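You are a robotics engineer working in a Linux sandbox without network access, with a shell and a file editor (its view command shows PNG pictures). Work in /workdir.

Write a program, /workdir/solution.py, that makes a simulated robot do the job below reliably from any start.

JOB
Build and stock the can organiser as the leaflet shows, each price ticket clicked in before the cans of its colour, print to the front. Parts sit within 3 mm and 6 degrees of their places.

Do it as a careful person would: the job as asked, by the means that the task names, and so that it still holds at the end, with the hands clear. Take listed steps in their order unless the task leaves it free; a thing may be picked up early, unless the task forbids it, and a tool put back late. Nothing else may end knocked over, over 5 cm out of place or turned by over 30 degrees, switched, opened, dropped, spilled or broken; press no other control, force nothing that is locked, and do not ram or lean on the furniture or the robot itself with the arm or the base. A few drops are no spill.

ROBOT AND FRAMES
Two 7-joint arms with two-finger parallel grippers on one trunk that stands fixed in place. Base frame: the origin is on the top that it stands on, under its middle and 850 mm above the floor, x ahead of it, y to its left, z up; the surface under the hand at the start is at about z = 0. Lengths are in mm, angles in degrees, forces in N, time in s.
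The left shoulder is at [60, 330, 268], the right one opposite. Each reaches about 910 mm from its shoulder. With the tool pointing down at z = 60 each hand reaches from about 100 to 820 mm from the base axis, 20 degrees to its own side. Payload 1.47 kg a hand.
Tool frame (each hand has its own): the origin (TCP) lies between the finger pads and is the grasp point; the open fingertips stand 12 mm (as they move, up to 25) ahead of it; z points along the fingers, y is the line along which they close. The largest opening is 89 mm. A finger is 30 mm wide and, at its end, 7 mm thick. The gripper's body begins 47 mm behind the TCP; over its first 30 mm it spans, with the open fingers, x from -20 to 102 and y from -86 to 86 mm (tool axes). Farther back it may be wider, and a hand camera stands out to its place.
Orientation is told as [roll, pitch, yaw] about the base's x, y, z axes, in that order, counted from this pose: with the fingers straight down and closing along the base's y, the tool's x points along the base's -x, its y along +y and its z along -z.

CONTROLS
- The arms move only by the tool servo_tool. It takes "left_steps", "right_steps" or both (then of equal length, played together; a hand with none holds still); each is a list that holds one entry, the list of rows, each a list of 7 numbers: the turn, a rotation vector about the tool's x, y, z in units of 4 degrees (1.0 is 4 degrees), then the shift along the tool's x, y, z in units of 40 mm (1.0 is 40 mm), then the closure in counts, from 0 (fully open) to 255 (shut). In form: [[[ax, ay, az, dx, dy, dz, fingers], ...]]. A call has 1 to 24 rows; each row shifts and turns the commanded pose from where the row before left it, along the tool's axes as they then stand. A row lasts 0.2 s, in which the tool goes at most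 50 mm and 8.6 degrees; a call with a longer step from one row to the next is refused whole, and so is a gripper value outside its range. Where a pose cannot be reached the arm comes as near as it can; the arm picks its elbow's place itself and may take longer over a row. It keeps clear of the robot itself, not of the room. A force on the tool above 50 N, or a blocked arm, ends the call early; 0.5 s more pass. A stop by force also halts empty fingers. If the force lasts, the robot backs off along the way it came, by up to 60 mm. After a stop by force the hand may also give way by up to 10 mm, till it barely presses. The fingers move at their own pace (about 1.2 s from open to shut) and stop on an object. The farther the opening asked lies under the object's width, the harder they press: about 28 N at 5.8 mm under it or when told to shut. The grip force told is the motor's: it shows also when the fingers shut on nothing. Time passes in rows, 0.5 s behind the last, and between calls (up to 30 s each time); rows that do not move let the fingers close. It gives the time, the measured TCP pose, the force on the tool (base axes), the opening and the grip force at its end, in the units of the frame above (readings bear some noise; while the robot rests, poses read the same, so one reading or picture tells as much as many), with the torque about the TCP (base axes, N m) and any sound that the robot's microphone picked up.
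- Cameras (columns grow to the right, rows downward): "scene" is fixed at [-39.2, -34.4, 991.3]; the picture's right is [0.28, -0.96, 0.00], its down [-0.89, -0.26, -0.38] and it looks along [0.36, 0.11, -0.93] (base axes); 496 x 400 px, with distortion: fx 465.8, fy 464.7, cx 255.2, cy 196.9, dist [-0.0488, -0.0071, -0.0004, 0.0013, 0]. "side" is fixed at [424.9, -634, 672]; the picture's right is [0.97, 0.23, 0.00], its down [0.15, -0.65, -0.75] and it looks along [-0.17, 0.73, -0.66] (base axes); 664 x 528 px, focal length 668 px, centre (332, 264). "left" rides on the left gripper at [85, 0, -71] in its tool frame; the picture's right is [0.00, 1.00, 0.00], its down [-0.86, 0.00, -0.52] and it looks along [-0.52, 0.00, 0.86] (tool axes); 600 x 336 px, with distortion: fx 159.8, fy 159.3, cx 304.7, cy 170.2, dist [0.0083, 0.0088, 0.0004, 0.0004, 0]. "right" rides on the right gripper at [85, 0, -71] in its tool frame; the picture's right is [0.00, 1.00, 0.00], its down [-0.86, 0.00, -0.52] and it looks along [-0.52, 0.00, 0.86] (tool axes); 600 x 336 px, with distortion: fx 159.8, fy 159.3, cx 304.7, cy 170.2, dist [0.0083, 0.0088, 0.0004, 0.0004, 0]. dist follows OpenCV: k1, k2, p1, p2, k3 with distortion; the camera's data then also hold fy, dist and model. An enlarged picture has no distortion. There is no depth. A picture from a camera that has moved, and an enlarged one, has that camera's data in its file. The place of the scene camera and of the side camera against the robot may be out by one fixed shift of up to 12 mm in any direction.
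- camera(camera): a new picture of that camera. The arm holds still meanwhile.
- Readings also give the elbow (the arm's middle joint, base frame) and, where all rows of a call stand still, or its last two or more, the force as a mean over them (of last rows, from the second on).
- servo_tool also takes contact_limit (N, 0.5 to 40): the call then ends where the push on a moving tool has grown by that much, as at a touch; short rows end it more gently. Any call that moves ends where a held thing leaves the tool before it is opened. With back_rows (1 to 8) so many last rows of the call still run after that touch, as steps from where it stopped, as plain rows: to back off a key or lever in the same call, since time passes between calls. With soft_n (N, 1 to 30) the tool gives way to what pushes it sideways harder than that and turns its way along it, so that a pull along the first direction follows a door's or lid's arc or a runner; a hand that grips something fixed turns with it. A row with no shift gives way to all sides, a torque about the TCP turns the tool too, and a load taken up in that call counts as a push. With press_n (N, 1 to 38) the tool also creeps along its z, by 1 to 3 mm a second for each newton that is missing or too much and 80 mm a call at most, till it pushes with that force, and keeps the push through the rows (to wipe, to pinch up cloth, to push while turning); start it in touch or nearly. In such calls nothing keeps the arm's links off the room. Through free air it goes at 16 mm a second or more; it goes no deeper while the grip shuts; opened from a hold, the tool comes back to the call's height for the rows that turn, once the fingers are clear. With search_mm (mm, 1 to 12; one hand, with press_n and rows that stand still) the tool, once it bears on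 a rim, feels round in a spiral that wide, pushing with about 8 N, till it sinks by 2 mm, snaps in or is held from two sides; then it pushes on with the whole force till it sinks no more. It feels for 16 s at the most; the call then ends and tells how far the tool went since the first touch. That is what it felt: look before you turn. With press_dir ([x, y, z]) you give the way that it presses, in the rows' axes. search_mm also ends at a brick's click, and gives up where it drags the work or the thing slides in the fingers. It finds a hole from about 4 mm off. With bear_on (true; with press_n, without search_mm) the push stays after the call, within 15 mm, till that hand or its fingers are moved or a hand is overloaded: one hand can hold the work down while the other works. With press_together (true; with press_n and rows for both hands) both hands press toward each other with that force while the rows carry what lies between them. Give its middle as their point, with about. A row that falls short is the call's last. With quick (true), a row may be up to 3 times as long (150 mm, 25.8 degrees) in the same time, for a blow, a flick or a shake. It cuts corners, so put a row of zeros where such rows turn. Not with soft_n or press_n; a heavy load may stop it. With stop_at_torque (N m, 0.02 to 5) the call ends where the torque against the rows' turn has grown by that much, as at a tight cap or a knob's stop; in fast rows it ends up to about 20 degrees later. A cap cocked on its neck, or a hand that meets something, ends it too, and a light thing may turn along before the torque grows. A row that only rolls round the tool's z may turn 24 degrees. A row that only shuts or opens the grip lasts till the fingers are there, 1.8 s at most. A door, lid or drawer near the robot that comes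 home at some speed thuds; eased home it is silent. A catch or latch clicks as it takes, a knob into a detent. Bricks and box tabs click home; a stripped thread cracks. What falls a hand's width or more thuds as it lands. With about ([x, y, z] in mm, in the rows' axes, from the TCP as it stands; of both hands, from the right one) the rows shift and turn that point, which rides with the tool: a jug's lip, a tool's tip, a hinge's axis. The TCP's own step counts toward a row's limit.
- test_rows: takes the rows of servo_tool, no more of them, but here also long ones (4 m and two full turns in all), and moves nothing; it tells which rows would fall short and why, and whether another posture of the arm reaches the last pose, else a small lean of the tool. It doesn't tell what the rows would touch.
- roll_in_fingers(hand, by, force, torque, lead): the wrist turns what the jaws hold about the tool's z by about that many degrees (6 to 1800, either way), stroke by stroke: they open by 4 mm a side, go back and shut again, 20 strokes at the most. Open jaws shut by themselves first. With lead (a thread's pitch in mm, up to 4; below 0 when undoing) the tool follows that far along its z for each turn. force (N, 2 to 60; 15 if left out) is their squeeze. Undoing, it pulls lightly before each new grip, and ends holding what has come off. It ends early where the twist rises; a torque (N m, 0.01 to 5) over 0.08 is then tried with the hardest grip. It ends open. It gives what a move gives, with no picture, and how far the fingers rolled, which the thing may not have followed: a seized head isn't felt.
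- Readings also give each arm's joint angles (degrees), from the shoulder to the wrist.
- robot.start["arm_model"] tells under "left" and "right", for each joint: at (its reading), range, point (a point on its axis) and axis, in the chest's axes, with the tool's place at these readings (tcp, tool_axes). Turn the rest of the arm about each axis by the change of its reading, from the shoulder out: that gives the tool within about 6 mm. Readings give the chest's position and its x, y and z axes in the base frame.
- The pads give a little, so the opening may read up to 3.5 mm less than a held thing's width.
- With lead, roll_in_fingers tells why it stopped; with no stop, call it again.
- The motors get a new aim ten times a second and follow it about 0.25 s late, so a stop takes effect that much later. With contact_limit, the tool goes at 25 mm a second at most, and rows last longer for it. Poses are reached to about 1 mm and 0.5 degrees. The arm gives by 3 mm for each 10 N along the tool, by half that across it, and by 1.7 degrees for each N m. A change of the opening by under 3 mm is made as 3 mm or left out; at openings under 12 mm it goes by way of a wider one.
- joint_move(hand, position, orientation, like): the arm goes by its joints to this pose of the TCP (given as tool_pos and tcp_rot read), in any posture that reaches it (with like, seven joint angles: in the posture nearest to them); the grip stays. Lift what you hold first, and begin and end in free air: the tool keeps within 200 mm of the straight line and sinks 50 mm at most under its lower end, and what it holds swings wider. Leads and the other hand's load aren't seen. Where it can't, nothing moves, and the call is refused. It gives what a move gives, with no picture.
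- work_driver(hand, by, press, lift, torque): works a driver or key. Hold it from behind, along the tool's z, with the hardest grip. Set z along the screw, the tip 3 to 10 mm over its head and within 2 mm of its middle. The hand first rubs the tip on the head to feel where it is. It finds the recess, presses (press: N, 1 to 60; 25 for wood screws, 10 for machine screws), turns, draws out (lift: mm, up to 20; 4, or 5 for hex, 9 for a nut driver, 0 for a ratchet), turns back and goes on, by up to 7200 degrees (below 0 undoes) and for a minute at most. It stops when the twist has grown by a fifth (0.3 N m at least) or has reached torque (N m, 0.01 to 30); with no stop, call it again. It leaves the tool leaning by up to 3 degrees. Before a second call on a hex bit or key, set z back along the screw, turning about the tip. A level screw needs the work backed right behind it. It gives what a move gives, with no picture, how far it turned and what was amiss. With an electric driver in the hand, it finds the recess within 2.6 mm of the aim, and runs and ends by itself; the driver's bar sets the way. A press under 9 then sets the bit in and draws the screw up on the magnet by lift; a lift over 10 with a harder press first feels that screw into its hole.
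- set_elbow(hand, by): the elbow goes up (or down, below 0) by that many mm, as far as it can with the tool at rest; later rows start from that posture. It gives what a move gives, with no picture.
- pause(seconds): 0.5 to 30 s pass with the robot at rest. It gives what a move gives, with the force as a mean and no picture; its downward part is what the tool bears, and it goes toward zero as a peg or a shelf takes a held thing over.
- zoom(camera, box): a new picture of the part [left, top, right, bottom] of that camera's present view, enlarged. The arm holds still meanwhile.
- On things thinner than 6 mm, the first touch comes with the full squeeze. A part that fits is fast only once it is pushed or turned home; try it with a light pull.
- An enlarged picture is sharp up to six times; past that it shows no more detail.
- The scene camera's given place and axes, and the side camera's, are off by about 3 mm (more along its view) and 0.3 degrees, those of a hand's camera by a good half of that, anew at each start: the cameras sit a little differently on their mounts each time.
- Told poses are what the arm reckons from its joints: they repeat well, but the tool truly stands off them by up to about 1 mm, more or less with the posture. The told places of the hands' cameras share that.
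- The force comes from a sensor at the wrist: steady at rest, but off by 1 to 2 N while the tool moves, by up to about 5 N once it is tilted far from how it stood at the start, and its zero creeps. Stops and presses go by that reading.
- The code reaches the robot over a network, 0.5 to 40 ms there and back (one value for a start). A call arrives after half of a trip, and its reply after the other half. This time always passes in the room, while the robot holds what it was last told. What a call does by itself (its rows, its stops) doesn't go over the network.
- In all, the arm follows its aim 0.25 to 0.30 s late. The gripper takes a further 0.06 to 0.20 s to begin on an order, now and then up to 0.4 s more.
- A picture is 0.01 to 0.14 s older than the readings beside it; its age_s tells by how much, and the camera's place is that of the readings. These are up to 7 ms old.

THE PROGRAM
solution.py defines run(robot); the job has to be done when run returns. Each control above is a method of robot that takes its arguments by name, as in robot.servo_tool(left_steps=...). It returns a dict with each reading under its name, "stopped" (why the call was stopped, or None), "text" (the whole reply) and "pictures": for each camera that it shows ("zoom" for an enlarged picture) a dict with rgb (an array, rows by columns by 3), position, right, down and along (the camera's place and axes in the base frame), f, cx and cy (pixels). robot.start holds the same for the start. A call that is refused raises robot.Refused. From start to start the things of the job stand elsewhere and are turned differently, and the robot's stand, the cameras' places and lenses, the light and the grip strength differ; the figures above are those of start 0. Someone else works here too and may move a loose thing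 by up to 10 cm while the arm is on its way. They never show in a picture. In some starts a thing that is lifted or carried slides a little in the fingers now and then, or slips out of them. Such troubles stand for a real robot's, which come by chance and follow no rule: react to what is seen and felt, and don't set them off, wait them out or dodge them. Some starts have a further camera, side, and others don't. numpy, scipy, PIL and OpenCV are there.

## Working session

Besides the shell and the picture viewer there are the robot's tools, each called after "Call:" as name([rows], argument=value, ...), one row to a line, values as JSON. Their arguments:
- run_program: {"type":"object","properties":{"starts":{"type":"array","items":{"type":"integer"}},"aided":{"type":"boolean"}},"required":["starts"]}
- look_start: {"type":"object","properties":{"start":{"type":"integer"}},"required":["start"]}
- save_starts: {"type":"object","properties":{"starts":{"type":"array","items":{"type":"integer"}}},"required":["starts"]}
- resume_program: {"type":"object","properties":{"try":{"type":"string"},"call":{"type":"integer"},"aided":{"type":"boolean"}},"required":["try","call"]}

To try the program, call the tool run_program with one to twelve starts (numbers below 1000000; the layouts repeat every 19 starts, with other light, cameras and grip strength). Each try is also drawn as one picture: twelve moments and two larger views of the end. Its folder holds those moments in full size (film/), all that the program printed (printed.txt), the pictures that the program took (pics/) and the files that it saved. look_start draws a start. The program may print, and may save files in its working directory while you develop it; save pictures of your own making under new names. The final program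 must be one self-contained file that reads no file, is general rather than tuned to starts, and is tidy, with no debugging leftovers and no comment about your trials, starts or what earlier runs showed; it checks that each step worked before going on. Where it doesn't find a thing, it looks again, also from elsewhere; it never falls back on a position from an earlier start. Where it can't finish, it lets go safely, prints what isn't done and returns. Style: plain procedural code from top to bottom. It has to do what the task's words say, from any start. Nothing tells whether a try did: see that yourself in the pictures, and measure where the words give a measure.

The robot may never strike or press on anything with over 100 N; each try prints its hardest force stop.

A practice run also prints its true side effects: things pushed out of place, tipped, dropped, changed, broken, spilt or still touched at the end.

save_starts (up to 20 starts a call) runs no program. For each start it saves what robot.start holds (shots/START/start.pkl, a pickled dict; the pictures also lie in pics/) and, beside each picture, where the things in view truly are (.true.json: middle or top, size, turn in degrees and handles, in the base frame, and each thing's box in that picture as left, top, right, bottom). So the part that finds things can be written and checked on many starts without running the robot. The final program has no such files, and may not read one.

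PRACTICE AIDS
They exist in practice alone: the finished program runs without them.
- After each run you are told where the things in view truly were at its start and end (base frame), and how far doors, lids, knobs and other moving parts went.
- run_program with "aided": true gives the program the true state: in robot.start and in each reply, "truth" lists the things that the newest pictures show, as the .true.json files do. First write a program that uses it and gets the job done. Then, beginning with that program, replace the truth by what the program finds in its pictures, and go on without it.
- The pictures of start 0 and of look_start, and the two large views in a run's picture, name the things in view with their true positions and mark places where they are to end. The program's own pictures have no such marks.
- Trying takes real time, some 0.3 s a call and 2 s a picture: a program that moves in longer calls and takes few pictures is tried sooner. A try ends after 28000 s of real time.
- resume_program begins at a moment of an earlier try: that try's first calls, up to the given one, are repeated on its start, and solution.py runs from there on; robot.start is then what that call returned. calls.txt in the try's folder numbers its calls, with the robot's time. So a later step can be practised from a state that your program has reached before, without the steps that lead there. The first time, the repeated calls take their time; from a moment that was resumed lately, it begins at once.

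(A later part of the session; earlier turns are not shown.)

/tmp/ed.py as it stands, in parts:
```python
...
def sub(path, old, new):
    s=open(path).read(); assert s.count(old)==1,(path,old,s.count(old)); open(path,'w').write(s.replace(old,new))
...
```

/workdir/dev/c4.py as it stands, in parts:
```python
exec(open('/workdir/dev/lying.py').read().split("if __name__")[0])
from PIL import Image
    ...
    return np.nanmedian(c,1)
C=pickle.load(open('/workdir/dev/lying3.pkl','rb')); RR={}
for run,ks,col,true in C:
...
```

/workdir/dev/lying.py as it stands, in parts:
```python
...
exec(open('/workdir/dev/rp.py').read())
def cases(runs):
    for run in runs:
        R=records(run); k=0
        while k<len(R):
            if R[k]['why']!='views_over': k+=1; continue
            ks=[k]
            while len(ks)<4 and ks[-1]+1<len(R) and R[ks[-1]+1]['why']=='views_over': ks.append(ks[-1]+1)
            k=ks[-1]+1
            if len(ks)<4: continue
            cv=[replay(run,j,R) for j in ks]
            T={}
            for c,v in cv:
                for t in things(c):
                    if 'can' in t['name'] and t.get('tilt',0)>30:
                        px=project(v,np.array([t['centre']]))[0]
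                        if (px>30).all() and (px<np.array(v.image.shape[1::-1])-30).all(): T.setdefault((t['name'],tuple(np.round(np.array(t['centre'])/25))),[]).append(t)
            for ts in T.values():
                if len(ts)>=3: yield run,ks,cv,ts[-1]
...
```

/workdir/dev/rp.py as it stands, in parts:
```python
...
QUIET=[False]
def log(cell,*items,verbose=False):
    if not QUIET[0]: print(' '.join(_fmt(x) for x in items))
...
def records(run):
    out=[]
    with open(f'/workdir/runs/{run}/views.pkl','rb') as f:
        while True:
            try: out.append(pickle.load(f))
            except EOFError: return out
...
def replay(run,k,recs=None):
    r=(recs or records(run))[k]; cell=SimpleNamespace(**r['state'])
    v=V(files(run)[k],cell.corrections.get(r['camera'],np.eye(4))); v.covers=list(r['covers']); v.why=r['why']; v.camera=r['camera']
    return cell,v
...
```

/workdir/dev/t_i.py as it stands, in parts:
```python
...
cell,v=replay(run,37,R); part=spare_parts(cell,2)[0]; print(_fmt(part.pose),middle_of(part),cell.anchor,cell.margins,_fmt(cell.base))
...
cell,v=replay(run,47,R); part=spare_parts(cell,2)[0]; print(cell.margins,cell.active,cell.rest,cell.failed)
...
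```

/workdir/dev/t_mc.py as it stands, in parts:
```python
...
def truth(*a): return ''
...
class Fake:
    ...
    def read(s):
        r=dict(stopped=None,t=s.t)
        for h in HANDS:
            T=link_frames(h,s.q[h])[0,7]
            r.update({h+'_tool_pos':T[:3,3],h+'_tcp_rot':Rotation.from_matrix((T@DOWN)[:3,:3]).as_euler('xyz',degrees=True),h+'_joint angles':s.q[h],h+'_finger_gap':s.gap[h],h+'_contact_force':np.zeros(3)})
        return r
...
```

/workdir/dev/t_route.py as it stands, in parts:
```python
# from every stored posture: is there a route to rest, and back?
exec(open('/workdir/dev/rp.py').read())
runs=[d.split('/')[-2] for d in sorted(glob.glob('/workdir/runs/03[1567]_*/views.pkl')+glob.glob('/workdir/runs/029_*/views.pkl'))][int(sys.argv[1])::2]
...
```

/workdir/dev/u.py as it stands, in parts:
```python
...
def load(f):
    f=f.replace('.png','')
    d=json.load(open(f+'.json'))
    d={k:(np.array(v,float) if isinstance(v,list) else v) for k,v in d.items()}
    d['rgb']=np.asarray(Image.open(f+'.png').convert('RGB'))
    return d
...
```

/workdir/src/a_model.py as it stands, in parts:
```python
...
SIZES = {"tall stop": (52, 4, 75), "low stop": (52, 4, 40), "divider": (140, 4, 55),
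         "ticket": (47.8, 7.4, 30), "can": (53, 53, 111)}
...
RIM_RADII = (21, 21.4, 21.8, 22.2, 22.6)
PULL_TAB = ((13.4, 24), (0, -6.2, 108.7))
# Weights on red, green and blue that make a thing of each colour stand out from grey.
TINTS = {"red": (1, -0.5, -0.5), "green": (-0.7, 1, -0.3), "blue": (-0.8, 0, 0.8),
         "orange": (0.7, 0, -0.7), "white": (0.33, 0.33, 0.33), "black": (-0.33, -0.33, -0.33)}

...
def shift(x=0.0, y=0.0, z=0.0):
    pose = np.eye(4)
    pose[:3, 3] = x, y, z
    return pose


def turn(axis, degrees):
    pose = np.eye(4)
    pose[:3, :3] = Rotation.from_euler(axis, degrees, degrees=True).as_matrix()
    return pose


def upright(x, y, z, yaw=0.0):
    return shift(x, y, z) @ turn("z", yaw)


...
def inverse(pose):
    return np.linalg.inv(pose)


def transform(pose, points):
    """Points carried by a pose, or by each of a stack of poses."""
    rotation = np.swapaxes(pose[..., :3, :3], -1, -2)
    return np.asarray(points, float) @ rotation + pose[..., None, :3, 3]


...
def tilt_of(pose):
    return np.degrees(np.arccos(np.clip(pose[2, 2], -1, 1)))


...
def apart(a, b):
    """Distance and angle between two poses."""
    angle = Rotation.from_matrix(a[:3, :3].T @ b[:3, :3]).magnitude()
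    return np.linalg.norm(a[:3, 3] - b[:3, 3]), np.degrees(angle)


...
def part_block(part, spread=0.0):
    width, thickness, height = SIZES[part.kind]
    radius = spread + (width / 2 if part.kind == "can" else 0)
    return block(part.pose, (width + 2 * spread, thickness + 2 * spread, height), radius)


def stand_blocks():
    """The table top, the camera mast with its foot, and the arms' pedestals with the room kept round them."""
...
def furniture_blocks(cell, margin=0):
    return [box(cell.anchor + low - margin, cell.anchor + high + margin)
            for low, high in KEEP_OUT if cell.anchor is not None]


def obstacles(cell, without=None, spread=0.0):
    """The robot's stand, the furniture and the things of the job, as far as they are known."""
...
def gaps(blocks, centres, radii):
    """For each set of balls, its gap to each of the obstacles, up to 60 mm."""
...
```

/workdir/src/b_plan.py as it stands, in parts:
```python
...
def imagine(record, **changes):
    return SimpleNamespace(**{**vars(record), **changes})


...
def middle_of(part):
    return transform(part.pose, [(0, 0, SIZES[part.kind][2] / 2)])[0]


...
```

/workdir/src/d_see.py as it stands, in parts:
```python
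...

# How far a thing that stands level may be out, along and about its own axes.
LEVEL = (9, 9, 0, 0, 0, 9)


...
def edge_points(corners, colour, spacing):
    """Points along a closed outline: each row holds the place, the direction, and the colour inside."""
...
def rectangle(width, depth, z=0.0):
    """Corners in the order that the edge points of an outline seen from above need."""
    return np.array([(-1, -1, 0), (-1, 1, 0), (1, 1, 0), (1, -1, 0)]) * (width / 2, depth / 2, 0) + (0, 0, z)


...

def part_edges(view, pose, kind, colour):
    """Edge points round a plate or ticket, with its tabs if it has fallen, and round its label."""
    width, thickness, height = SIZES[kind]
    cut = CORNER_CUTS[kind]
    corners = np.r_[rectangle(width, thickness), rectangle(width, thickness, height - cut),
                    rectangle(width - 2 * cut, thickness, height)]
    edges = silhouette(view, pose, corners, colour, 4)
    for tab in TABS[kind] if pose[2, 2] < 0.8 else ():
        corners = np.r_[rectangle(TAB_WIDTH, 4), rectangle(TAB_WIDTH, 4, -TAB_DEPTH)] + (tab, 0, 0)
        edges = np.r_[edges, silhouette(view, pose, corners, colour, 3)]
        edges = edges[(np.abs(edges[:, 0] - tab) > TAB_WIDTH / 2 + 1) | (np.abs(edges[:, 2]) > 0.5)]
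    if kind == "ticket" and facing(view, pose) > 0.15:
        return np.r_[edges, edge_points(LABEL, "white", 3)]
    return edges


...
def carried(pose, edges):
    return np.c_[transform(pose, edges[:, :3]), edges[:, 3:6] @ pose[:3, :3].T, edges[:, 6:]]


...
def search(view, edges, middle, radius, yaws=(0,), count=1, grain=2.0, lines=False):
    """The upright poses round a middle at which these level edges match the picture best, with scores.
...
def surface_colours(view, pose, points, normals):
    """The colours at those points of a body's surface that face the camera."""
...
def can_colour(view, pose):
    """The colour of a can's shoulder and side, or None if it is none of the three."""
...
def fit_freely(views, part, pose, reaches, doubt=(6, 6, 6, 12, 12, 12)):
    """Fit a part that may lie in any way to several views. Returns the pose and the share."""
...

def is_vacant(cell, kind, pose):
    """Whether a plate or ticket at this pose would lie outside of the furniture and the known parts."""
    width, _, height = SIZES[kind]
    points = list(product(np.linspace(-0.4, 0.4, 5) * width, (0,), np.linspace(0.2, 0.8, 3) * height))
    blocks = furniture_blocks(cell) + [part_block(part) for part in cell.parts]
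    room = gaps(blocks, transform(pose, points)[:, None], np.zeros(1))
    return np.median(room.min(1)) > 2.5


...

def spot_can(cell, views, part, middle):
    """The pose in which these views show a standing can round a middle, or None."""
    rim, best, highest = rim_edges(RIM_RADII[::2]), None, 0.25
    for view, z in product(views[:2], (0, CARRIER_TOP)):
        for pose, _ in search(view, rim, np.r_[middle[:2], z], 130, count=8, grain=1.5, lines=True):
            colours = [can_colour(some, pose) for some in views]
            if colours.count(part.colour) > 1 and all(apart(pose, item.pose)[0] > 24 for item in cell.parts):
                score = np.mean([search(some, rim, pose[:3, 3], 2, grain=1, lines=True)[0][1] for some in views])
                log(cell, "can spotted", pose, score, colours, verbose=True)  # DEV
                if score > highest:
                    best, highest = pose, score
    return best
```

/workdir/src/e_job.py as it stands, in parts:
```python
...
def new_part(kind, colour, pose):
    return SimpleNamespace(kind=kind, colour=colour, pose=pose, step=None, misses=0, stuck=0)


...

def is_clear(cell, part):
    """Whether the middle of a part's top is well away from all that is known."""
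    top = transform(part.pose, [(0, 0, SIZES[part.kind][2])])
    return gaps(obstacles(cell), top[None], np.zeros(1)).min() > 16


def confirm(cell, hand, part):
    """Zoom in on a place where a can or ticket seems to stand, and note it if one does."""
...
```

```bash
cd /workdir && export OMP_NUM_THREADS=1 OPENBLAS_NUM_THREADS=1 && cat /tmp/ed.py && python3 - <<'EOF'
exec(open('/tmp/ed.py').read())
sub(A,'''PULL_TAB = ((13.4, 24), (0, -6.2, 108.7))
''','''PULL_TAB = ((13.4, 24), (0, -6.2, 108.7))
# Height and radius of a can's foot and heel, of its sleeve's hem, shoulder and neck, and of its rim.
CAN_RINGS = ((0, 19), (12, 26.5), (17.5, 26.5), (95, 26.5), (104.5, 22.8), (111, 22.3))
''')
sub(D,'''def part_edges(view, pose, kind, colour):
    """Edge points round a plate or ticket, with its tabs if it has fallen, and round its label."""
''','''def can_edges(view, pose, colour):
    """Edge points round as much of a fallen can's sleeve and of its bare ends as this view shows."""
    x, y, _ = transform(inverse(pose), [view.pose[:3, 3]])[0]
    half_round = np.arccos(min(SIZES["can"][0] / 2 / np.hypot(x, y), 0.9))
    angles = np.arctan2(y, x) + np.linspace(half_round, -half_round, 6)
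    foot, heel, hem, shoulder, neck, rim = (
        np.c_[radius * np.cos(angles), radius * np.sin(angles), np.full(6, z)] for z, radius in CAN_RINGS)
    sleeve = edge_points(np.r_[hem, shoulder[-1:], neck[::-1], shoulder[:1]], colour, 4)
    whole = edge_points(np.r_[foot, heel[-1:], rim[::-1], heel[:1]], "white", 4)
    return np.r_[sleeve, whole[(whole[:, 2] < heel[0, 2]) | (whole[:, 2] == rim[0, 2])]]


def part_edges(view, pose, kind, colour):
    """Edge points round a part, with its tabs if it has fallen, and round its label."""
    if kind == "can":
        return can_edges(view, pose, colour)
''')
sub(D,'''"""Whether a plate or ticket at this pose would lie''','''"""Whether a part at this pose would lie''')
sub(D,'''def spot_can(cell, views, part, middle):
    """The pose in which these views show a standing can round a middle, or None."""
''','''def spot_fallen_can(cell, views, part, middle):
    """The pose in which these views show a can that lies or leans round a middle, or None."""
    hem, neck = CAN_RINGS[2][0], CAN_RINGS[4][0]
    sleeve, doubt = edge_points(rectangle(neck - hem, 55), part.colour, 4), (6, 6, 6, 12, 12, 0)
    poses = [pose @ turn("y", way) @ shift(z=-(hem + neck) / 2) for view, z in product(views, (27, 43, 65, 95))
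             for pose, score in search(view, sleeve, np.r_[middle[:2], z], 130, range(0, 180, 6), 2, grain=3)
             for way in (90, -90) if score > 0.3]
    fits = [(pose, 0) for pose in poses]
    for count, reaches in ((len(fits), (6, 3)), (6, (8, 4, 1.5)), (2, (2.5, 1.2))):
        fits = [fit_freely(views, part, pose, reaches, doubt) for pose, _ in fits[:count]
                if is_vacant(cell, "can", pose)]
        fits.sort(key=lambda fit: -fit[1])
    log(cell, "fallen can", part.colour, [(middle_of(imagine(part, pose=pose)), tilt_of(pose), share, truth(cell, part, pose), [can_colour(view, pose) for view in views]) for pose, share in fits], verbose=True)  # DEV
    cell.last_fits = fits  # DEV
    return fits[0][0] if fits and fits[0][1] > 0.45 else None


def spot_can(cell, views, part, middle):
    """The pose in which these views show a can round a middle, standing or fallen, or None."""
''')
sub(D,'''> 1 and all(apart(pose, item.pose)[0] > 24 for item in cell.parts):''','''> 1 and is_clear(cell, imagine(part, pose=pose)):''')
sub(D,'''                    best, highest = pose, score
    return best
''','''                    best, highest = pose, score
    cell.last_score = highest  # DEV
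    return spot_fallen_can(cell, views, part, middle) if best is None else best
''')
clear='''def is_clear(cell, part):
    """Whether the middle of a part's top is well away from all that is known."""
    top = transform(part.pose, [(0, 0, SIZES[part.kind][2])])
    return gaps(obstacles(cell), top[None], np.zeros(1)).min() > 16


'''
sub(E,clear,'')
sub(D,'def is_vacant(',clear+'def is_vacant(')
EOF
cat > dev/c6.py <<'EOF'
exec(open('/workdir/dev/rp.py').read())
QUIET[0]=True
C=pickle.load(open('/workdir/dev/lying3.pkl','rb')); RR={}
for run,ks,col,true in C[int(sys.argv[1])::2]:
    if '311' in run: true=upright(276,-97.6,42.5,128)@turn('y',90)@shift(z=-55.5)
    R=RR.setdefault(run,None) or records(run); RR[run]=R
    cv=[replay(run,k,R) for k in ks]; views=[v for _,v in cv]; cell=cv[-1][0]
    part=new_part('can',col,true); m=middle_of(part); t=time.time()
    mid=np.mean([(c.aim[v.camera]@shift(-30))[:3,3] for c,v in cv],0); d=mid-m; mid=m+np.clip(d,-110,110)
    p=spot_fallen_can(cell,views,part,mid)
    print(run,ks[0],col,'FOUND' if p is not None else 'none',[('%.2f'%s,(middle_of(imagine(part,pose=q))-m).round(0).tolist(),int(np.degrees(np.arccos(min(q[:3,2]@true[:3,2],1))))) for q,s in cell.last_fits[:1]],[str(can_colour(v,cell.last_fits[0][0]))[:3] for v in views] if cell.last_fits else '','%.0fs'%(time.time()-t),flush=True)
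EOF
(python3 dev/c6.py 0 > /tmp/ca.txt 2>&1 & python3 dev/c6.py 1 > /tmp/cb.txt 2>&1; wait); cat /tmp/ca.txt /tmp/cb.txt | sort | tr -d "',"
```

```text
import re
def sub(path, old, new):
    s=open(path).read(); assert s.count(old)==1,(path,old,s.count(old)); open(path,'w').write(s.replace(old,new))
A,B,C,D,E=['/workdir/src/'+n for n in ('a_model.py','b_plan.py','c_move.py','d_see.py','e_job.py')]
036_start0 155 black FOUND [(0.67 [1.0 2.0 2.0] 1)] [ora ora bla ora] 7s
036_start0 159 black FOUND [(0.64 [1.0 1.0 2.0] 0)] [bla ora Non ora] 6s
036_start0 163 black FOUND [(0.59 [1.0 2.0 2.0] 0)] [Non bla bla bla] 9s
036_start0 191 black FOUND [(0.60 [-154.0 -122.0 16.0] 55)] [ora bla ora ora] 7s
036_start1 149 orange none [(0.44 [1.0 -9.0 0.0] 174)] [ora ora ora ora] 6s
036_start1 158 blue FOUND [(0.65 [-0.0 1.0 0.0] 0)] [blu blu blu blu] 7s
036_start1 167 black FOUND [(0.53 [-1.0 1.0 1.0] 0)] [bla bla bla bla] 9s
036_start1 167 blue FOUND [(0.66 [0.0 -0.0 -0.0] 0)] [blu blu blu blu] 6s
036_start1 171 black FOUND [(0.53 [-1.0 2.0 1.0] 0)] [bla bla bla bla] 9s
036_start1 171 blue FOUND [(0.65 [0.0 0.0 0.0] 0)] [blu blu blu blu] 7s
036_start1 175 black FOUND [(0.50 [-1.0 1.0 0.0] 0)] [bla bla bla bla] 9s
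036_start12 101 orange FOUND [(0.70 [-0.0 1.0 2.0] 1)] [ora ora ora ora] 6s
036_start12 105 orange FOUND [(0.71 [1.0 0.0 1.0] 0)] [ora ora ora ora] 6s
036_start12 109 orange FOUND [(0.46 [4.0 -8.0 5.0] 174)] [ora ora ora ora] 6s
036_start12 135 orange FOUND [(0.79 [-88.0 140.0 2.0] 3)] [ora ora ora ora] 8s
036_start12 135 orange FOUND [(0.79 [1.0 0.0 1.0] 0)] [ora ora ora ora] 8s
036_start12 139 orange FOUND [(0.74 [-88.0 140.0 2.0] 3)] [ora ora ora ora] 8s
036_start12 139 orange FOUND [(0.74 [1.0 -0.0 1.0] 1)] [ora ora ora ora] 8s
036_start12 143 orange FOUND [(0.74 [1.0 -0.0 2.0] 0)] [ora ora ora ora] 7s
036_start12 143 orange FOUND [(0.74 [90.0 -140.0 1.0] 2)] [ora ora ora ora] 8s
036_start12 162 black FOUND [(0.55 [1.0 0.0 1.0] 0)] [bla bla bla bla] 10s
036_start12 162 orange FOUND [(0.73 [-170.0 124.0 18.0] 5)] [ora ora ora ora] 8s
036_start12 167 black FOUND [(0.50 [0.0 -2.0 -0.0] 1)] [bla bla bla bla] 7s
036_start12 167 orange none [(0.18 [-30.0 -11.0 55.0] 0)] [ora ora Non ora] 3s
036_start12 177 black FOUND [(0.53 [1.0 -0.0 2.0] 0)] [bla bla bla bla] 9s
036_start14 115 orange FOUND [(0.67 [-0.0 1.0 1.0] 0)] [ora ora ora ora] 7s
036_start14 122 orange FOUND [(0.70 [-0.0 -0.0 -1.0] 0)] [Non ora ora Non] 4s
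036_start14 131 orange FOUND [(0.74 [-0.0 1.0 1.0] 0)] [Non ora ora ora] 6s
036_start14 140 black FOUND [(0.65 [-0.0 2.0 1.0] 1)] [bla bla bla bla] 7s
036_start18 125 black FOUND [(0.61 [-1.0 1.0 1.0] 0)] [bla bla bla bla] 7s
036_start18 129 black FOUND [(0.56 [-1.0 -1.0 1.0] 1)] [bla bla bla bla] 6s
036_start18 137 black FOUND [(0.51 [-1.0 -1.0 1.0] 0)] [bla bla bla bla] 8s
036_start4 152 blue FOUND [(0.60 [-1.0 -2.0 -3.0] 1)] [blu blu blu blu] 8s
036_start4 167 black none [(0.44 [149.0 -96.0 11.0] 145)] [ora bla bla bla] 6s
036_start4 167 blue FOUND [(0.55 [0.0 -3.0 -2.0] 1)] [blu blu blu blu] 8s
036_start4 171 black none [(0.30 [145.0 -95.0 26.0] 34)] [bla bla bla bla] 8s
036_start4 171 blue none [(0.42 [4.0 -2.0 -2.0] 174)] [Non blu blu blu] 7s
036_start4 179 black none [(0.34 [133.0 38.0 4.0] 35)] [bla bla Non bla] 7s
036_start4 185 orange FOUND [(0.58 [1.0 -2.0 1.0] 0)] [Non ora ora ora] 4s
036_start6 113 orange FOUND [(0.80 [1.0 1.0 0.0] 0)] [ora ora ora ora] 7s
036_start6 118 orange FOUND [(0.63 [-1.0 0.0 0.0] 0)] [ora ora ora ora] 8s
036_start6 124 orange FOUND [(0.67 [-1.0 -2.0 -2.0] 0)] [ora ora ora ora] 9s
036_start6 167 blue FOUND [(0.57 [-0.0 0.0 2.0] 1)] [Non blu blu blu] 6s
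036_start6 175 blue FOUND [(0.67 [1.0 0.0 1.0] 1)] [blu blu blu blu] 6s
036_start6 179 blue FOUND [(0.63 [1.0 1.0 1.0] 2)] [Non blu blu blu] 4s
036_start6 185 black FOUND [(0.56 [1.0 1.0 0.0] 0)] [bla bla bla bla] 9s
036_start6 189 black FOUND [(0.58 [0.0 0.0 0.0] 0)] [bla bla bla bla] 8s
036_start6 193 black FOUND [(0.54 [0.0 0.0 0.0] 0)] [bla bla bla bla] 9s
036_start7 103 orange FOUND [(0.73 [-0.0 -1.0 0.0] 1)] [ora ora ora ora] 7s
036_start7 112 blue FOUND [(0.68 [0.0 -0.0 2.0] 0)] [blu blu blu blu] 7s
036_start7 112 orange FOUND [(0.80 [0.0 -0.0 1.0] 0)] [ora ora ora ora] 6s
036_start7 116 blue FOUND [(0.61 [0.0 -0.0 2.0] 0)] [blu blu blu blu] 9s
036_start7 116 orange FOUND [(0.78 [0.0 -0.0 1.0] 0)] [ora ora ora ora] 7s
036_start7 120 blue FOUND [(0.65 [-0.0 -0.0 2.0] 0)] [blu blu blu blu] 9s
038_start304 70 orange FOUND [(0.67 [0.0 -1.0 1.0] 2)] [ora ora ora ora] 6s
038_start311 72 black FOUND [(0.57 [0.0 0.0 1.0] 0)] [bla bla bla bla] 6s
038_start311 76 black FOUND [(0.58 [0.0 0.0 1.0] 0)] [bla bla bla bla] 7s
```

```bash
cd /workdir && export OMP_NUM_THREADS=1 OPENBLAS_NUM_THREADS=1 && python3 - <<'EOF'
exec(open('/tmp/ed.py').read())
s=open(D).read(); a=s.index('    hem, neck = CAN_RINGS[2][0]'); b=s.index('    log(cell, "fallen can"')
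s=s[:a]+'''    hem, neck = CAN_RINGS[2][0], CAN_RINGS[4][0]
    sleeve, centre = edge_points(rectangle(neck - hem, 55), part.colour, 4), shift(z=(hem + neck) / 2)
    sleeve[:, 2] = 22 * (np.abs(sleeve[:, 1]) < 27)
    fits = [(pose @ turn("y", 90) @ inverse(centre), score) for view, z in product(views, (27, 43, 65, 95))
            for pose, score in search(view, sleeve, np.r_[middle[:2], z], 130, range(0, 180, 6), 3, grain=3)]
    for count, ways, reaches in ((len(fits), (0,), (6, 3)), (8, (0, 180), (8, 4, 1.5)), (2, (0, 180), (3, 1.2))):
        fits = [fit_freely(views, part, pose @ centre @ turn("y", way) @ inverse(centre), reaches, ROUND)
                for pose, _ in fits[:count] if is_vacant(cell, "can", pose) for way in ways]
        fits.sort(key=lambda fit: -fit[1])
'''+s[b:]
open(D,'w').write(s)
sub(D,'''# How far a thing that stands level may be out, along and about its own axes.
LEVEL = (9, 9, 0, 0, 0, 9)
''','''# How far a thing may be out, along and about its own axes: one that stands level, and a fallen can.
LEVEL, ROUND = (9, 9, 0, 0, 0, 9), (6, 6, 6, 12, 12, 0)
''')
EOF
(python3 dev/c6.py 0 > /tmp/ca.txt 2>&1 & python3 dev/c6.py 1 > /tmp/cb.txt 2>&1; wait); cat /tmp/ca.txt /tmp/cb.txt | sort | tr -d "'," | awk '{print $1,$2,$3,$4,$5,$6,$7,$8,$9,$NF}' | sed 's/\.0\b//g; s/_start/_/' | paste - - 
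```

```text
036_0 155 black FOUND [(0.46 [221 -60 -16] 33)] 10s	036_0 159 black none [(0.37 [-9 -20 -8] 90)] 8s
036_0 163 black FOUND [(0.59 [1 2 2] 0)] 8s	036_0 191 black none [(0.39 [-159 84 21] 90)] 8s
036_1 149 orange none [] 8s    8s	036_1 158 blue FOUND [(0.65 [-0 1 0] 0)] 9s
036_1 167 black FOUND [(0.53 [-1 1 1] 0)] 10s	036_1 167 blue FOUND [(0.66 [0 -0 -0] 0)] 9s
036_1 171 black FOUND [(0.52 [-1 2 1] 0)] 9s	036_1 171 blue FOUND [(0.65 [0 0 0] 0)] 9s
036_1 175 black FOUND [(0.50 [-1 1 0] 0)] 11s	036_12 101 orange FOUND [(0.70 [-0 1 2] 1)] 7s
036_12 105 orange FOUND [(0.71 [1 0 1] 0)] 7s	036_12 109 orange FOUND [(0.60 [1 0 0] 0)] 10s
036_12 135 orange FOUND [(0.79 [-88 140 2] 3)] 8s	036_12 135 orange FOUND [(0.79 [1 0 1] 1)] 8s
036_12 139 orange FOUND [(0.74 [-88 140 2] 3)] 8s	036_12 139 orange FOUND [(0.74 [1 -0 1] 1)] 8s
036_12 143 orange FOUND [(0.74 [90 -140 1] 2)] 9s	036_12 143 orange FOUND [(0.75 [1 -0 2] 0)] 8s
036_12 162 black FOUND [(0.55 [1 0 1] 0)] 10s	036_12 162 orange FOUND [(0.73 [-170 124 18] 5)] 8s
036_12 167 black FOUND [(0.50 [0 -2 -0] 1)] 8s	036_12 167 orange none [(0.20 [-194 -10 -22] 85)] 7s
036_12 177 black FOUND [(0.52 [1 -0 2] 0)] 10s	036_14 115 orange FOUND [(0.67 [-0 1 1] 0)] 9s
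036_14 122 orange FOUND [(0.70 [-0 -0 -1] 0)] 8s	036_14 131 orange FOUND [(0.75 [-0 1 1] 0)] 8s
036_14 140 black FOUND [(0.66 [-0 2 1] 1)] 8s	036_18 125 black FOUND [(0.61 [-1 1 1] 0)] 7s
036_18 129 black FOUND [(0.56 [-1 -1 1] 1)] 8s	036_18 137 black FOUND [(0.51 [-1 -1 1] 0)] 9s
036_4 152 blue FOUND [(0.60 [-1 -2 -3] 1)] 9s	036_4 167 black none [(0.45 [149 -96 11] 145)] 7s
036_4 167 blue FOUND [(0.55 [0 -3 -2] 1)] 6s	036_4 171 black none [(0.34 [75 -35 2] 146)] 9s
036_4 171 blue FOUND [(0.61 [2 -2 2] 0)] 9s	036_4 179 black none [(0.35 [153 -100 38] 39)] 8s
036_4 185 orange FOUND [(0.57 [1 -2 1] 0)] 9s	036_6 113 orange FOUND [(0.80 [1 1 0] 0)] 8s
036_6 118 orange FOUND [(0.63 [-0 0 0] 0)] 10s	036_6 124 orange FOUND [(0.61 [-1 2 3] 1)] 10s
036_6 167 blue none [] 6s    6s	036_6 175 blue FOUND [(0.67 [1 0 1] 1)] 7s
036_6 179 blue FOUND [(0.64 [0 1 3] 0)] 7s	036_6 185 black FOUND [(0.56 [1 1 0] 0)] 9s
036_6 189 black FOUND [(0.58 [0 0 0] 0)] 10s	036_6 193 black FOUND [(0.54 [0 0 0] 0)] 9s
036_7 103 orange FOUND [(0.72 [-0 -1 0] 1)] 8s	036_7 112 blue FOUND [(0.69 [0 -0 2] 0)] 9s
036_7 112 orange FOUND [(0.79 [0 -0 1] 0)] 8s	036_7 116 blue FOUND [(0.61 [0 -0 2] 0)] 9s
036_7 116 orange FOUND [(0.79 [0 -0 1] 0)] 8s	036_7 120 blue FOUND [(0.64 [-0 -0 2] 0)] 9s
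038_304 70 orange FOUND [(0.67 [0 -1 1] 2)] 8s	038_311 72 black FOUND [(0.57 [0 0 1] 0)] 9s
038_311 76 black FOUND [(0.58 [0 0 1] 0)] 8s	
```

```bash
cd /workdir && export OMP_NUM_THREADS=1 OPENBLAS_NUM_THREADS=1 && cat > dev/c7.py <<'EOF'
exec(open('/workdir/dev/rp.py').read())
QUIET[0]=True
C=pickle.load(open('/workdir/dev/lying3.pkl','rb')); RR={}
C=[c for c in C if c[2]=='black']
centre=shift(z=61)
for run,ks,col,true in C[int(sys.argv[1])::2]:
    if '311' in run: true=upright(276,-97.6,42.5,128)@turn('y',90)@shift(z=-55.5)
    R=RR.setdefault(run,None) or records(run); RR[run]=R
    cv=[replay(run,k,R) for k in ks]; views=[v for _,v in cv]; cell=cv[-1][0]
    part=new_part('can',col,true); m=middle_of(part); t=time.time()
    mid=np.mean([(c.aim[v.camera]@shift(-30))[:3,3] for c,v in cv],0); d=mid-m; mid=m+np.clip(d,-110,110)
    res=[]
    for var in range(3):
        e=edge_points(rectangle(87,55),col,4); yaws=range(0,180,6)
        if var==1: e[:,2]=22*(np.abs(e[:,1])<27)
        if var==2:
            lie=turn('y',90)@inverse(centre)
            e=carried(lie,can_edges(SimpleNamespace(pose=shift(z=9999)),lie,col)); e[:,2]=np.round(e[:,2]/22)*22; yaws=range(0,360,8)
        seeds=[(p@turn('y',90)@inverse(centre),s) for v,z in product(views,(27,43,65,95)) for p,s in search(v,e,np.r_[mid[:2],z],130,yaws,3,grain=3)]
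        seeds.sort(key=lambda s:-s[1])
        good=[(i,p) for i,(p,s) in enumerate(seeds) if np.linalg.norm((p@centre-true@centre)[:3,3])<20 and abs(p[:3,2]@true[:3,2])>.93]
        sh=[max(fit_freely(views,part,p@centre@turn('y',w)@inverse(centre),(8,4,1.5),ROUND)[1] for w in (0,180)) for i,p in good[:3]]
        res.append('%s %s'%([i for i,_ in good][:4],np.round(sh,2)))
    print(run[4:],ks[0],' | '.join(res),flush=True)
EOF
(python3 dev/c7.py 0 > /tmp/ca.txt 2>&1 & python3 dev/c7.py 1 > /tmp/cb.txt 2>&1; wait); cat /tmp/ca.txt /tmp/cb.txt | sort | tr -d "',"
```

```text
start0 155 [] [] | [] [] | [4 6 7 14] [0.67 0.67 0.65]
start0 159 [5] [0.29] | [] [] | [0 1 2 3] [0.34 0.63 0.62]
start0 163 [8] [0.35] | [27 35] [0.6  0.59] | [6 17 24 42] [0.6  0.39 0.6 ]
start0 191 [0 2 7 11] [0.41 0.41 0.4 ] | [0 1 2 5] [0.41 0.38 0.38] | [0 5 7 8] [0.38 0.49 0.38]
start1 167 [0 1 2 3] [0.52 0.51 0.39] | [0 1 3 15] [0.51 0.51 0.51] | [0 1 2 3] [0.51 0.51 0.51]
start1 171 [0 1 2 3] [0.52 0.52 0.52] | [0 1 2 6] [0.52 0.52 0.52] | [0 1 2 3] [0.52 0.52 0.51]
start1 175 [0 1 2 3] [0.5 0.5 0.5] | [0 4] [0.5 0.5] | [0 1 2 4] [0.5 0.5 0.5]
start12 162 [18 23 33 46] [0.33 0.19 0.53] | [12 19 27 32] [0.24 0.24 0.52] | [1 4 20 29] [0.31 0.24 0.53]
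start12 167 [3 6 15 18] [0.45 0.3  0.3 ] | [1 2 3 5] [0.48 0.3  0.3 ] | [0 1 2 4] [0.48 0.45 0.3 ]
start12 177 [6 9 27 29] [0.27 0.45 0.37] | [0 5] [0.45 0.45] | [0 2 10 26] [0.45 0.36 0.25]
start14 140 [21 32] [0.4  0.41] | [14 20 30] [0.63 0.64 0.57] | [0 4 5 6] [0.64 0.63 0.64]
start18 125 [0 1 2 3] [0.6  0.59 0.58] | [0 1 2 4] [0.6 0.6 0.6] | [0 1 2 3] [0.6 0.6 0.6]
start18 129 [1 3 5 6] [0.56 0.55 0.56] | [1 5 6 7] [0.54 0.51 0.54] | [0 1 2 3] [0.51 0.56 0.54]
start18 137 [0 1 2 3] [0.51 0.56 0.5 ] | [0 1 4 12] [0.5 0.5 0.5] | [0 1 2 3] [0.5 0.5 0.5]
start311 72 [0 3 5 14] [0.57 0.41 0.41] | [0 1 2 4] [0.57 0.57 0.57] | [0 1 2 3] [0.57 0.56 0.57]
start311 76 [1 4 9 11] [0.57 0.56 0.56] | [1 2 3 6] [0.56 0.57 0.47] | [0 1 2 3] [0.57 0.56 0.57]
start4 167 [46] [0.55] | [] [] | [12 16 19 25] [0.44 0.56 0.56]
start4 171 [] [] | [] [] | [19] [0.33]
start4 179 [] [] | [] [] | [2 3 11 15] [0.51 0.51 0.51]
start6 185 [2 5 10 14] [0.57 0.56 0.2 ] | [2 3 4 5] [0.56 0.56 0.56] | [0 1 2 3] [0.56 0.56 0.56]
start6 189 [1 4 6 7] [0.58 0.57 0.58] | [0 1 2 3] [0.58 0.57 0.58] | [0 1 2 3] [0.58 0.57 0.58]
start6 193 [1 2 6 7] [0.56 0.52 0.52] | [0 1 2 3] [0.52 0.53 0.52] | [0 1 2 3] [0.51 0.51 0.52]
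```

```bash
cd /workdir && export OMP_NUM_THREADS=1 OPENBLAS_NUM_THREADS=1 && python3 - <<'EOF'
exec(open('/tmp/ed.py').read())
s=open(D).read(); a=s.index('    hem, neck = CAN_RINGS[2][0]'); b=s.index('    log(cell, "fallen can"')
s=s[:a]+'''    centre = shift(z=(CAN_RINGS[2][0] + CAN_RINGS[4][0]) / 2)
    lie = turn("y", 90) @ inverse(centre)
    edges = carried(lie, can_edges(SimpleNamespace(pose=shift(z=1e4)), lie, part.colour))
    edges[:, 2] = 22 * (edges[:, 2] > 11)
    fits = [(pose @ lie, score) for view, z in product(views, (27, 43, 65, 95))
            for pose, score in search(view, edges, np.r_[middle[:2], z], 130, range(0, 360, 8), 3, grain=3)]

    def best(count):
        return sorted((fit for fit in fits if is_vacant(cell, "can", fit[0])), key=lambda fit: -fit[1])[:count]

    # The likeliest poses are improved, at last also with the two ends changed over.
    for count, ways, reaches in ((24, (0,), (8, 4, 2)), (5, (0, 180), (6, 3, 1.5)), (2, (0, 180), (3, 1.2))):
        fits = [fit_freely(views, part, pose @ centre @ turn("y", way) @ inverse(centre), reaches, ROUND)
                for pose, _ in best(count) for way in ways]
    fits = best(2)  # DEV
'''+s[b:]
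open(D,'w').write(s)
sub(D,'''    return fits[0][0] if fits and fits[0][1] > 0.45 else None
''','''    return next((pose for pose, share in best(1) if share > 0.45), None)
''')
EOF
(python3 dev/c6.py 0 > /tmp/ca.txt 2>&1 & python3 dev/c6.py 1 > /tmp/cb.txt 2>&1; wait); cat /tmp/ca.txt /tmp/cb.txt | sort | tr -d "'," | awk '{print $1,$2,$3,$4,$5,$6,$7,$8,$9,$NF}' | sed 's/\.0\b//g; s/_start/_/' | grep -vE "FOUND \[\(0\.[5-9][0-9] \[-?[0-3] -?[0-3] -?[0-3]\] [0-3]\)"
cat > dev/c8.py <<'EOF'
# false finds: every 4-view group, for the colour that was being sought
exec(open('/workdir/dev/lying.py').read().split("def cases")[0])
QUIET[0]=True
for run,col,first in [('038_start311','black',72),('038_start304','orange',70),('038_start304','black',70),('036_start7','black',100),('036_start6','black',113),('036_start14','blue',115)][int(sys.argv[1])::2]:
    R=records(run); k=first; out=[]
    while k<len(R)-3 and len(out)<16:
        if not all(R[j]['why']=='views_over' for j in range(k,k+4)): k+=1; continue
        cv=[replay(run,j,R) for j in range(k,k+4)]; views=[v for _,v in cv]; cell=cv[-1][0]
        mid=np.mean([(c.aim[v.camera]@shift(-30))[:3,3] for c,v in cv],0)
        part=new_part('can',col,None); spot_fallen_can(cell,views,part,mid); f=cell.last_fits
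        out.append('%d:%s'%(k,'%.2f@%s'%(f[0][1],middle_of(imagine(part,pose=f[0][0])).astype(int).tolist()) if f else '-')); k+=4
    print(run,col,' '.join(out).replace(', ',','),flush=True)
EOF
```

```text
036_0 191 black FOUND [(0.60 [-154 -122 16] 55)] 9s
036_1 149 orange none [(0.24 [-114 27 6] 149)] 10s
036_12 135 orange FOUND [(0.79 [-88 140 2] 3)] 8s
036_12 139 orange FOUND [(0.74 [-88 140 2] 3)] 8s
036_12 143 orange FOUND [(0.74 [90 -140 1] 2)] 8s
036_12 162 orange FOUND [(0.72 [-170 124 18] 5)] 9s
036_12 167 orange none [(0.20 [-0 -21 42] 177)] 10s
036_6 167 blue none [(0.38 [9 4 -2] 179)] 10s
036_6 179 blue FOUND [(0.56 [9 3 5] 165)] 9s
```

```bash
cd /workdir && export OMP_NUM_THREADS=1 OPENBLAS_NUM_THREADS=1 && (python3 dev/c8.py 0 > /tmp/ca.txt 2>&1 & python3 dev/c8.py 1 > /tmp/cb.txt 2>&1; wait); cat /tmp/ca.txt /tmp/cb.txt
```

```text
038_start311 black 72:0.57@[276,-97,43] 76:0.58@[276,-97,43] 80:0.53@[276,-98,44] 84:0.63@[276,-97,42] 88:0.31@[384,-21,23] 92:0.62@[276,-97,42] 96:0.35@[392,44,20] 100:0.23@[361,-293,13] 104:0.46@[296,165,41] 108:0.25@[170,-252,30] 112:0.23@[599,-175,5] 116:0.53@[276,-97,41] 120:0.40@[307,166,37] 124:0.36@[30,0,98]
038_start304 black 70:0.33@[197,-146,10] 74:0.49@[197,-75,35] 78:0.45@[287,-4,57] 82:0.44@[315,-163,19] 86:0.43@[353,76,16] 90:0.39@[196,-81,31] 94:0.45@[197,-76,34] 98:0.27@[179,-206,27] 102:0.34@[330,-152,29] 106:0.18@[240,-231,79] 110:0.30@[371,-26,5] 114:0.50@[280,123,26] 118:0.60@[263,47,1] 122:0.25@[255,-287,7] 126:0.31@[-19,-1,95] 130:0.19@[545,-236,85]
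036_start6 black 113:0.29@[301,263,66] 118:0.37@[330,261,47] 124:0.34@[346,320,73] 130:0.35@[347,320,73] 136:0.32@[346,320,73] 142:0.33@[346,320,73] 148:0.32@[347,320,73] 154:0.34@[346,320,73] 161:0.33@[346,320,73] 167:0.34@[340,191,70] 171:0.47@[365,74,42] 175:0.49@[468,145,33] 179:0.45@[367,75,41] 185:0.56@[439,-34,43] 189:0.58@[438,-34,43] 193:0.54@[438,-34,43]
038_start304 orange 70:0.67@[198,-77,35] 74:0.70@[197,-77,34] 78:0.70@[197,-76,34] 82:0.33@[197,-77,34] 86:0.36@[195,-77,33] 90:0.80@[197,-77,34] 94:0.76@[197,-76,33] 98:0.19@[226,-266,43] 102:0.21@[344,-93,50] 106:0.12@[217,-267,19] 110:0.16@[363,20,92] 114:0.22@[297,67,20] 118:0.31@[305,20,-2] 122:0.14@[225,-269,45] 126:0.21@[166,131,6] 130:0.10@[390,-239,31]
036_start7 black 103:0.44@[311,37,69] 112:0.45@[289,-76,42] 116:0.55@[290,-229,44] 120:0.45@[289,-76,44] 124:0.51@[292,-76,43] 130:0.41@[321,174,65] 135:0.38@[311,170,47] 145:0.47@[290,-76,43]
036_start14 blue 115:0.23@[344,36,79] 122:0.39@[342,174,7] 131:0.18@[222,-83,40] 140:0.34@[344,171,17] 149:0.17@[345,55,66]
```

```bash
cd /workdir && export OMP_NUM_THREADS=1 OPENBLAS_NUM_THREADS=1 && cat > /tmp/a.py <<'EOF'
exec(open('/workdir/dev/rp.py').read())
C=pickle.load(open('/workdir/dev/lying3.pkl','rb')); RR={}
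def ring(views,pose,zs):
    rows=np.array([(26.5*np.cos(a),26.5*np.sin(a),z,np.cos(a),np.sin(a),0) for z in zs for a in np.radians(np.arange(0,360,6))])
    return np.median(np.concatenate([surface_colours(v,pose,rows[:,:3],rows[:,3:]) for v in views]),0)
seen=set()
for run,ks,col,true in C:
    if '311' in run: true=upright(276,-97.6,42.5,128)@turn('y',90)@shift(z=-55.5)
    R=RR.setdefault(run,None) or records(run); RR[run]=R
    cv=[replay(run,k,R) for k in ks]; views=[v for _,v in cv]; cell=cv[-1][0]
    P=transform(true,[(0,0,z) for z in (27,55,84)])
    if (run,col,int(P[1,0]/30)) in seen: continue
    seen.add((run,col,int(P[1,0]/30)))
    g=lambda b: int(gaps(b,P[None],np.zeros(3)).min())
    f,s=ring(views,true,(11,14)),ring(views,true,(22,36,44,52,60))
    print(run[4:],ks[0],col,P[1].astype(int),'furn',g(furniture_blocks(cell)),'parts',g([part_block(p) for p in cell.parts]),'stand',g(stand_blocks()),'rest',g(obstacles(imagine(cell,anchor=None,parts=[]))[7:]),'foot/sleeve %.1f warmth %.2f'%(f.min()/s.min(),(s[0]-s[2])/(s.sum()+.3)))
EOF
python3 /tmp/a.py
```

```text
start0 155 black [ 321 -151   42] furn 60 parts 23 stand 42 rest 27 foot/sleeve 4.6 warmth 0.05
start0 191 black [475 -28  27] furn -19 parts 30 stand 27 rest 15 foot/sleeve 3.7 warmth 0.02
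start1 149 orange [417   6  27] furn 16 parts 0 stand 27 rest 8 foot/sleeve 3.5 warmth 0.34
start1 158 blue [ 348 -241   43] furn 60 parts 55 stand 43 rest 28 foot/sleeve 3.2 warmth -0.30
start1 167 black [ 233 -364   27] furn 32 parts 60 stand 27 rest 38 foot/sleeve 2.8 warmth 0.00
start4 152 blue [161 216  27] furn 60 parts 22 stand 27 rest 9 foot/sleeve 3.3 warmth -0.26
start4 167 black [195 293  35] furn 60 parts 3 stand 28 rest 17 foot/sleeve 2.3 warmth 0.02
start4 185 orange [61 52 26] furn 60 parts 60 stand 22 rest 60 foot/sleeve 4.4 warmth 0.41
start6 113 orange [365  74  42] furn 60 parts 5 stand 42 rest 24 foot/sleeve 4.6 warmth 0.38
start6 167 blue [466 147  31] furn 17 parts -16 stand 27 rest 9 foot/sleeve 1.8 warmth -0.27
start6 185 black [437 -34  43] furn 60 parts 56 stand 43 rest 29 foot/sleeve 3.2 warmth -0.01
start7 103 orange [290 -75  42] furn 60 parts 3 stand 42 rest 23 foot/sleeve 4.1 warmth 0.36
start7 112 blue [ 290 -229   42] furn 51 parts 60 stand 42 rest 28 foot/sleeve 2.4 warmth -0.26
start12 101 orange [309 204  63] furn 60 parts -1 stand 49 rest 31 foot/sleeve 3.2 warmth 0.40
start12 135 orange [387  92  43] furn 53 parts -4 stand 42 rest 28 foot/sleeve 3.5 warmth 0.37
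start12 135 orange [298 232  44] furn 60 parts 5 stand 44 rest 26 foot/sleeve 3.8 warmth 0.38
start12 162 black [304  86  27] furn 60 parts 34 stand 27 rest 13 foot/sleeve 3.1 warmth 0.02
start12 162 orange [469 108  27] furn -23 parts 40 stand 27 rest 17 foot/sleeve 3.6 warmth 0.38
start14 115 orange [80 -7 27] furn 60 parts 60 stand 11 rest 60 foot/sleeve 4.2 warmth 0.36
start14 140 black [364  95  44] furn 60 parts 0 stand 44 rest 26 foot/sleeve 4.4 warmth 0.02
start18 125 black [420  79  27] furn 7 parts 7 stand 27 rest 9 foot/sleeve 3.8 warmth 0.02
start304 70 orange [198 -76  34] furn 60 parts 30 stand 34 rest 24 foot/sleeve 2.7 warmth 0.38
start311 72 black [276 -97  42] furn 60 parts 54 stand 42 rest 28 foot/sleeve 5.0 warmth 0.01
```

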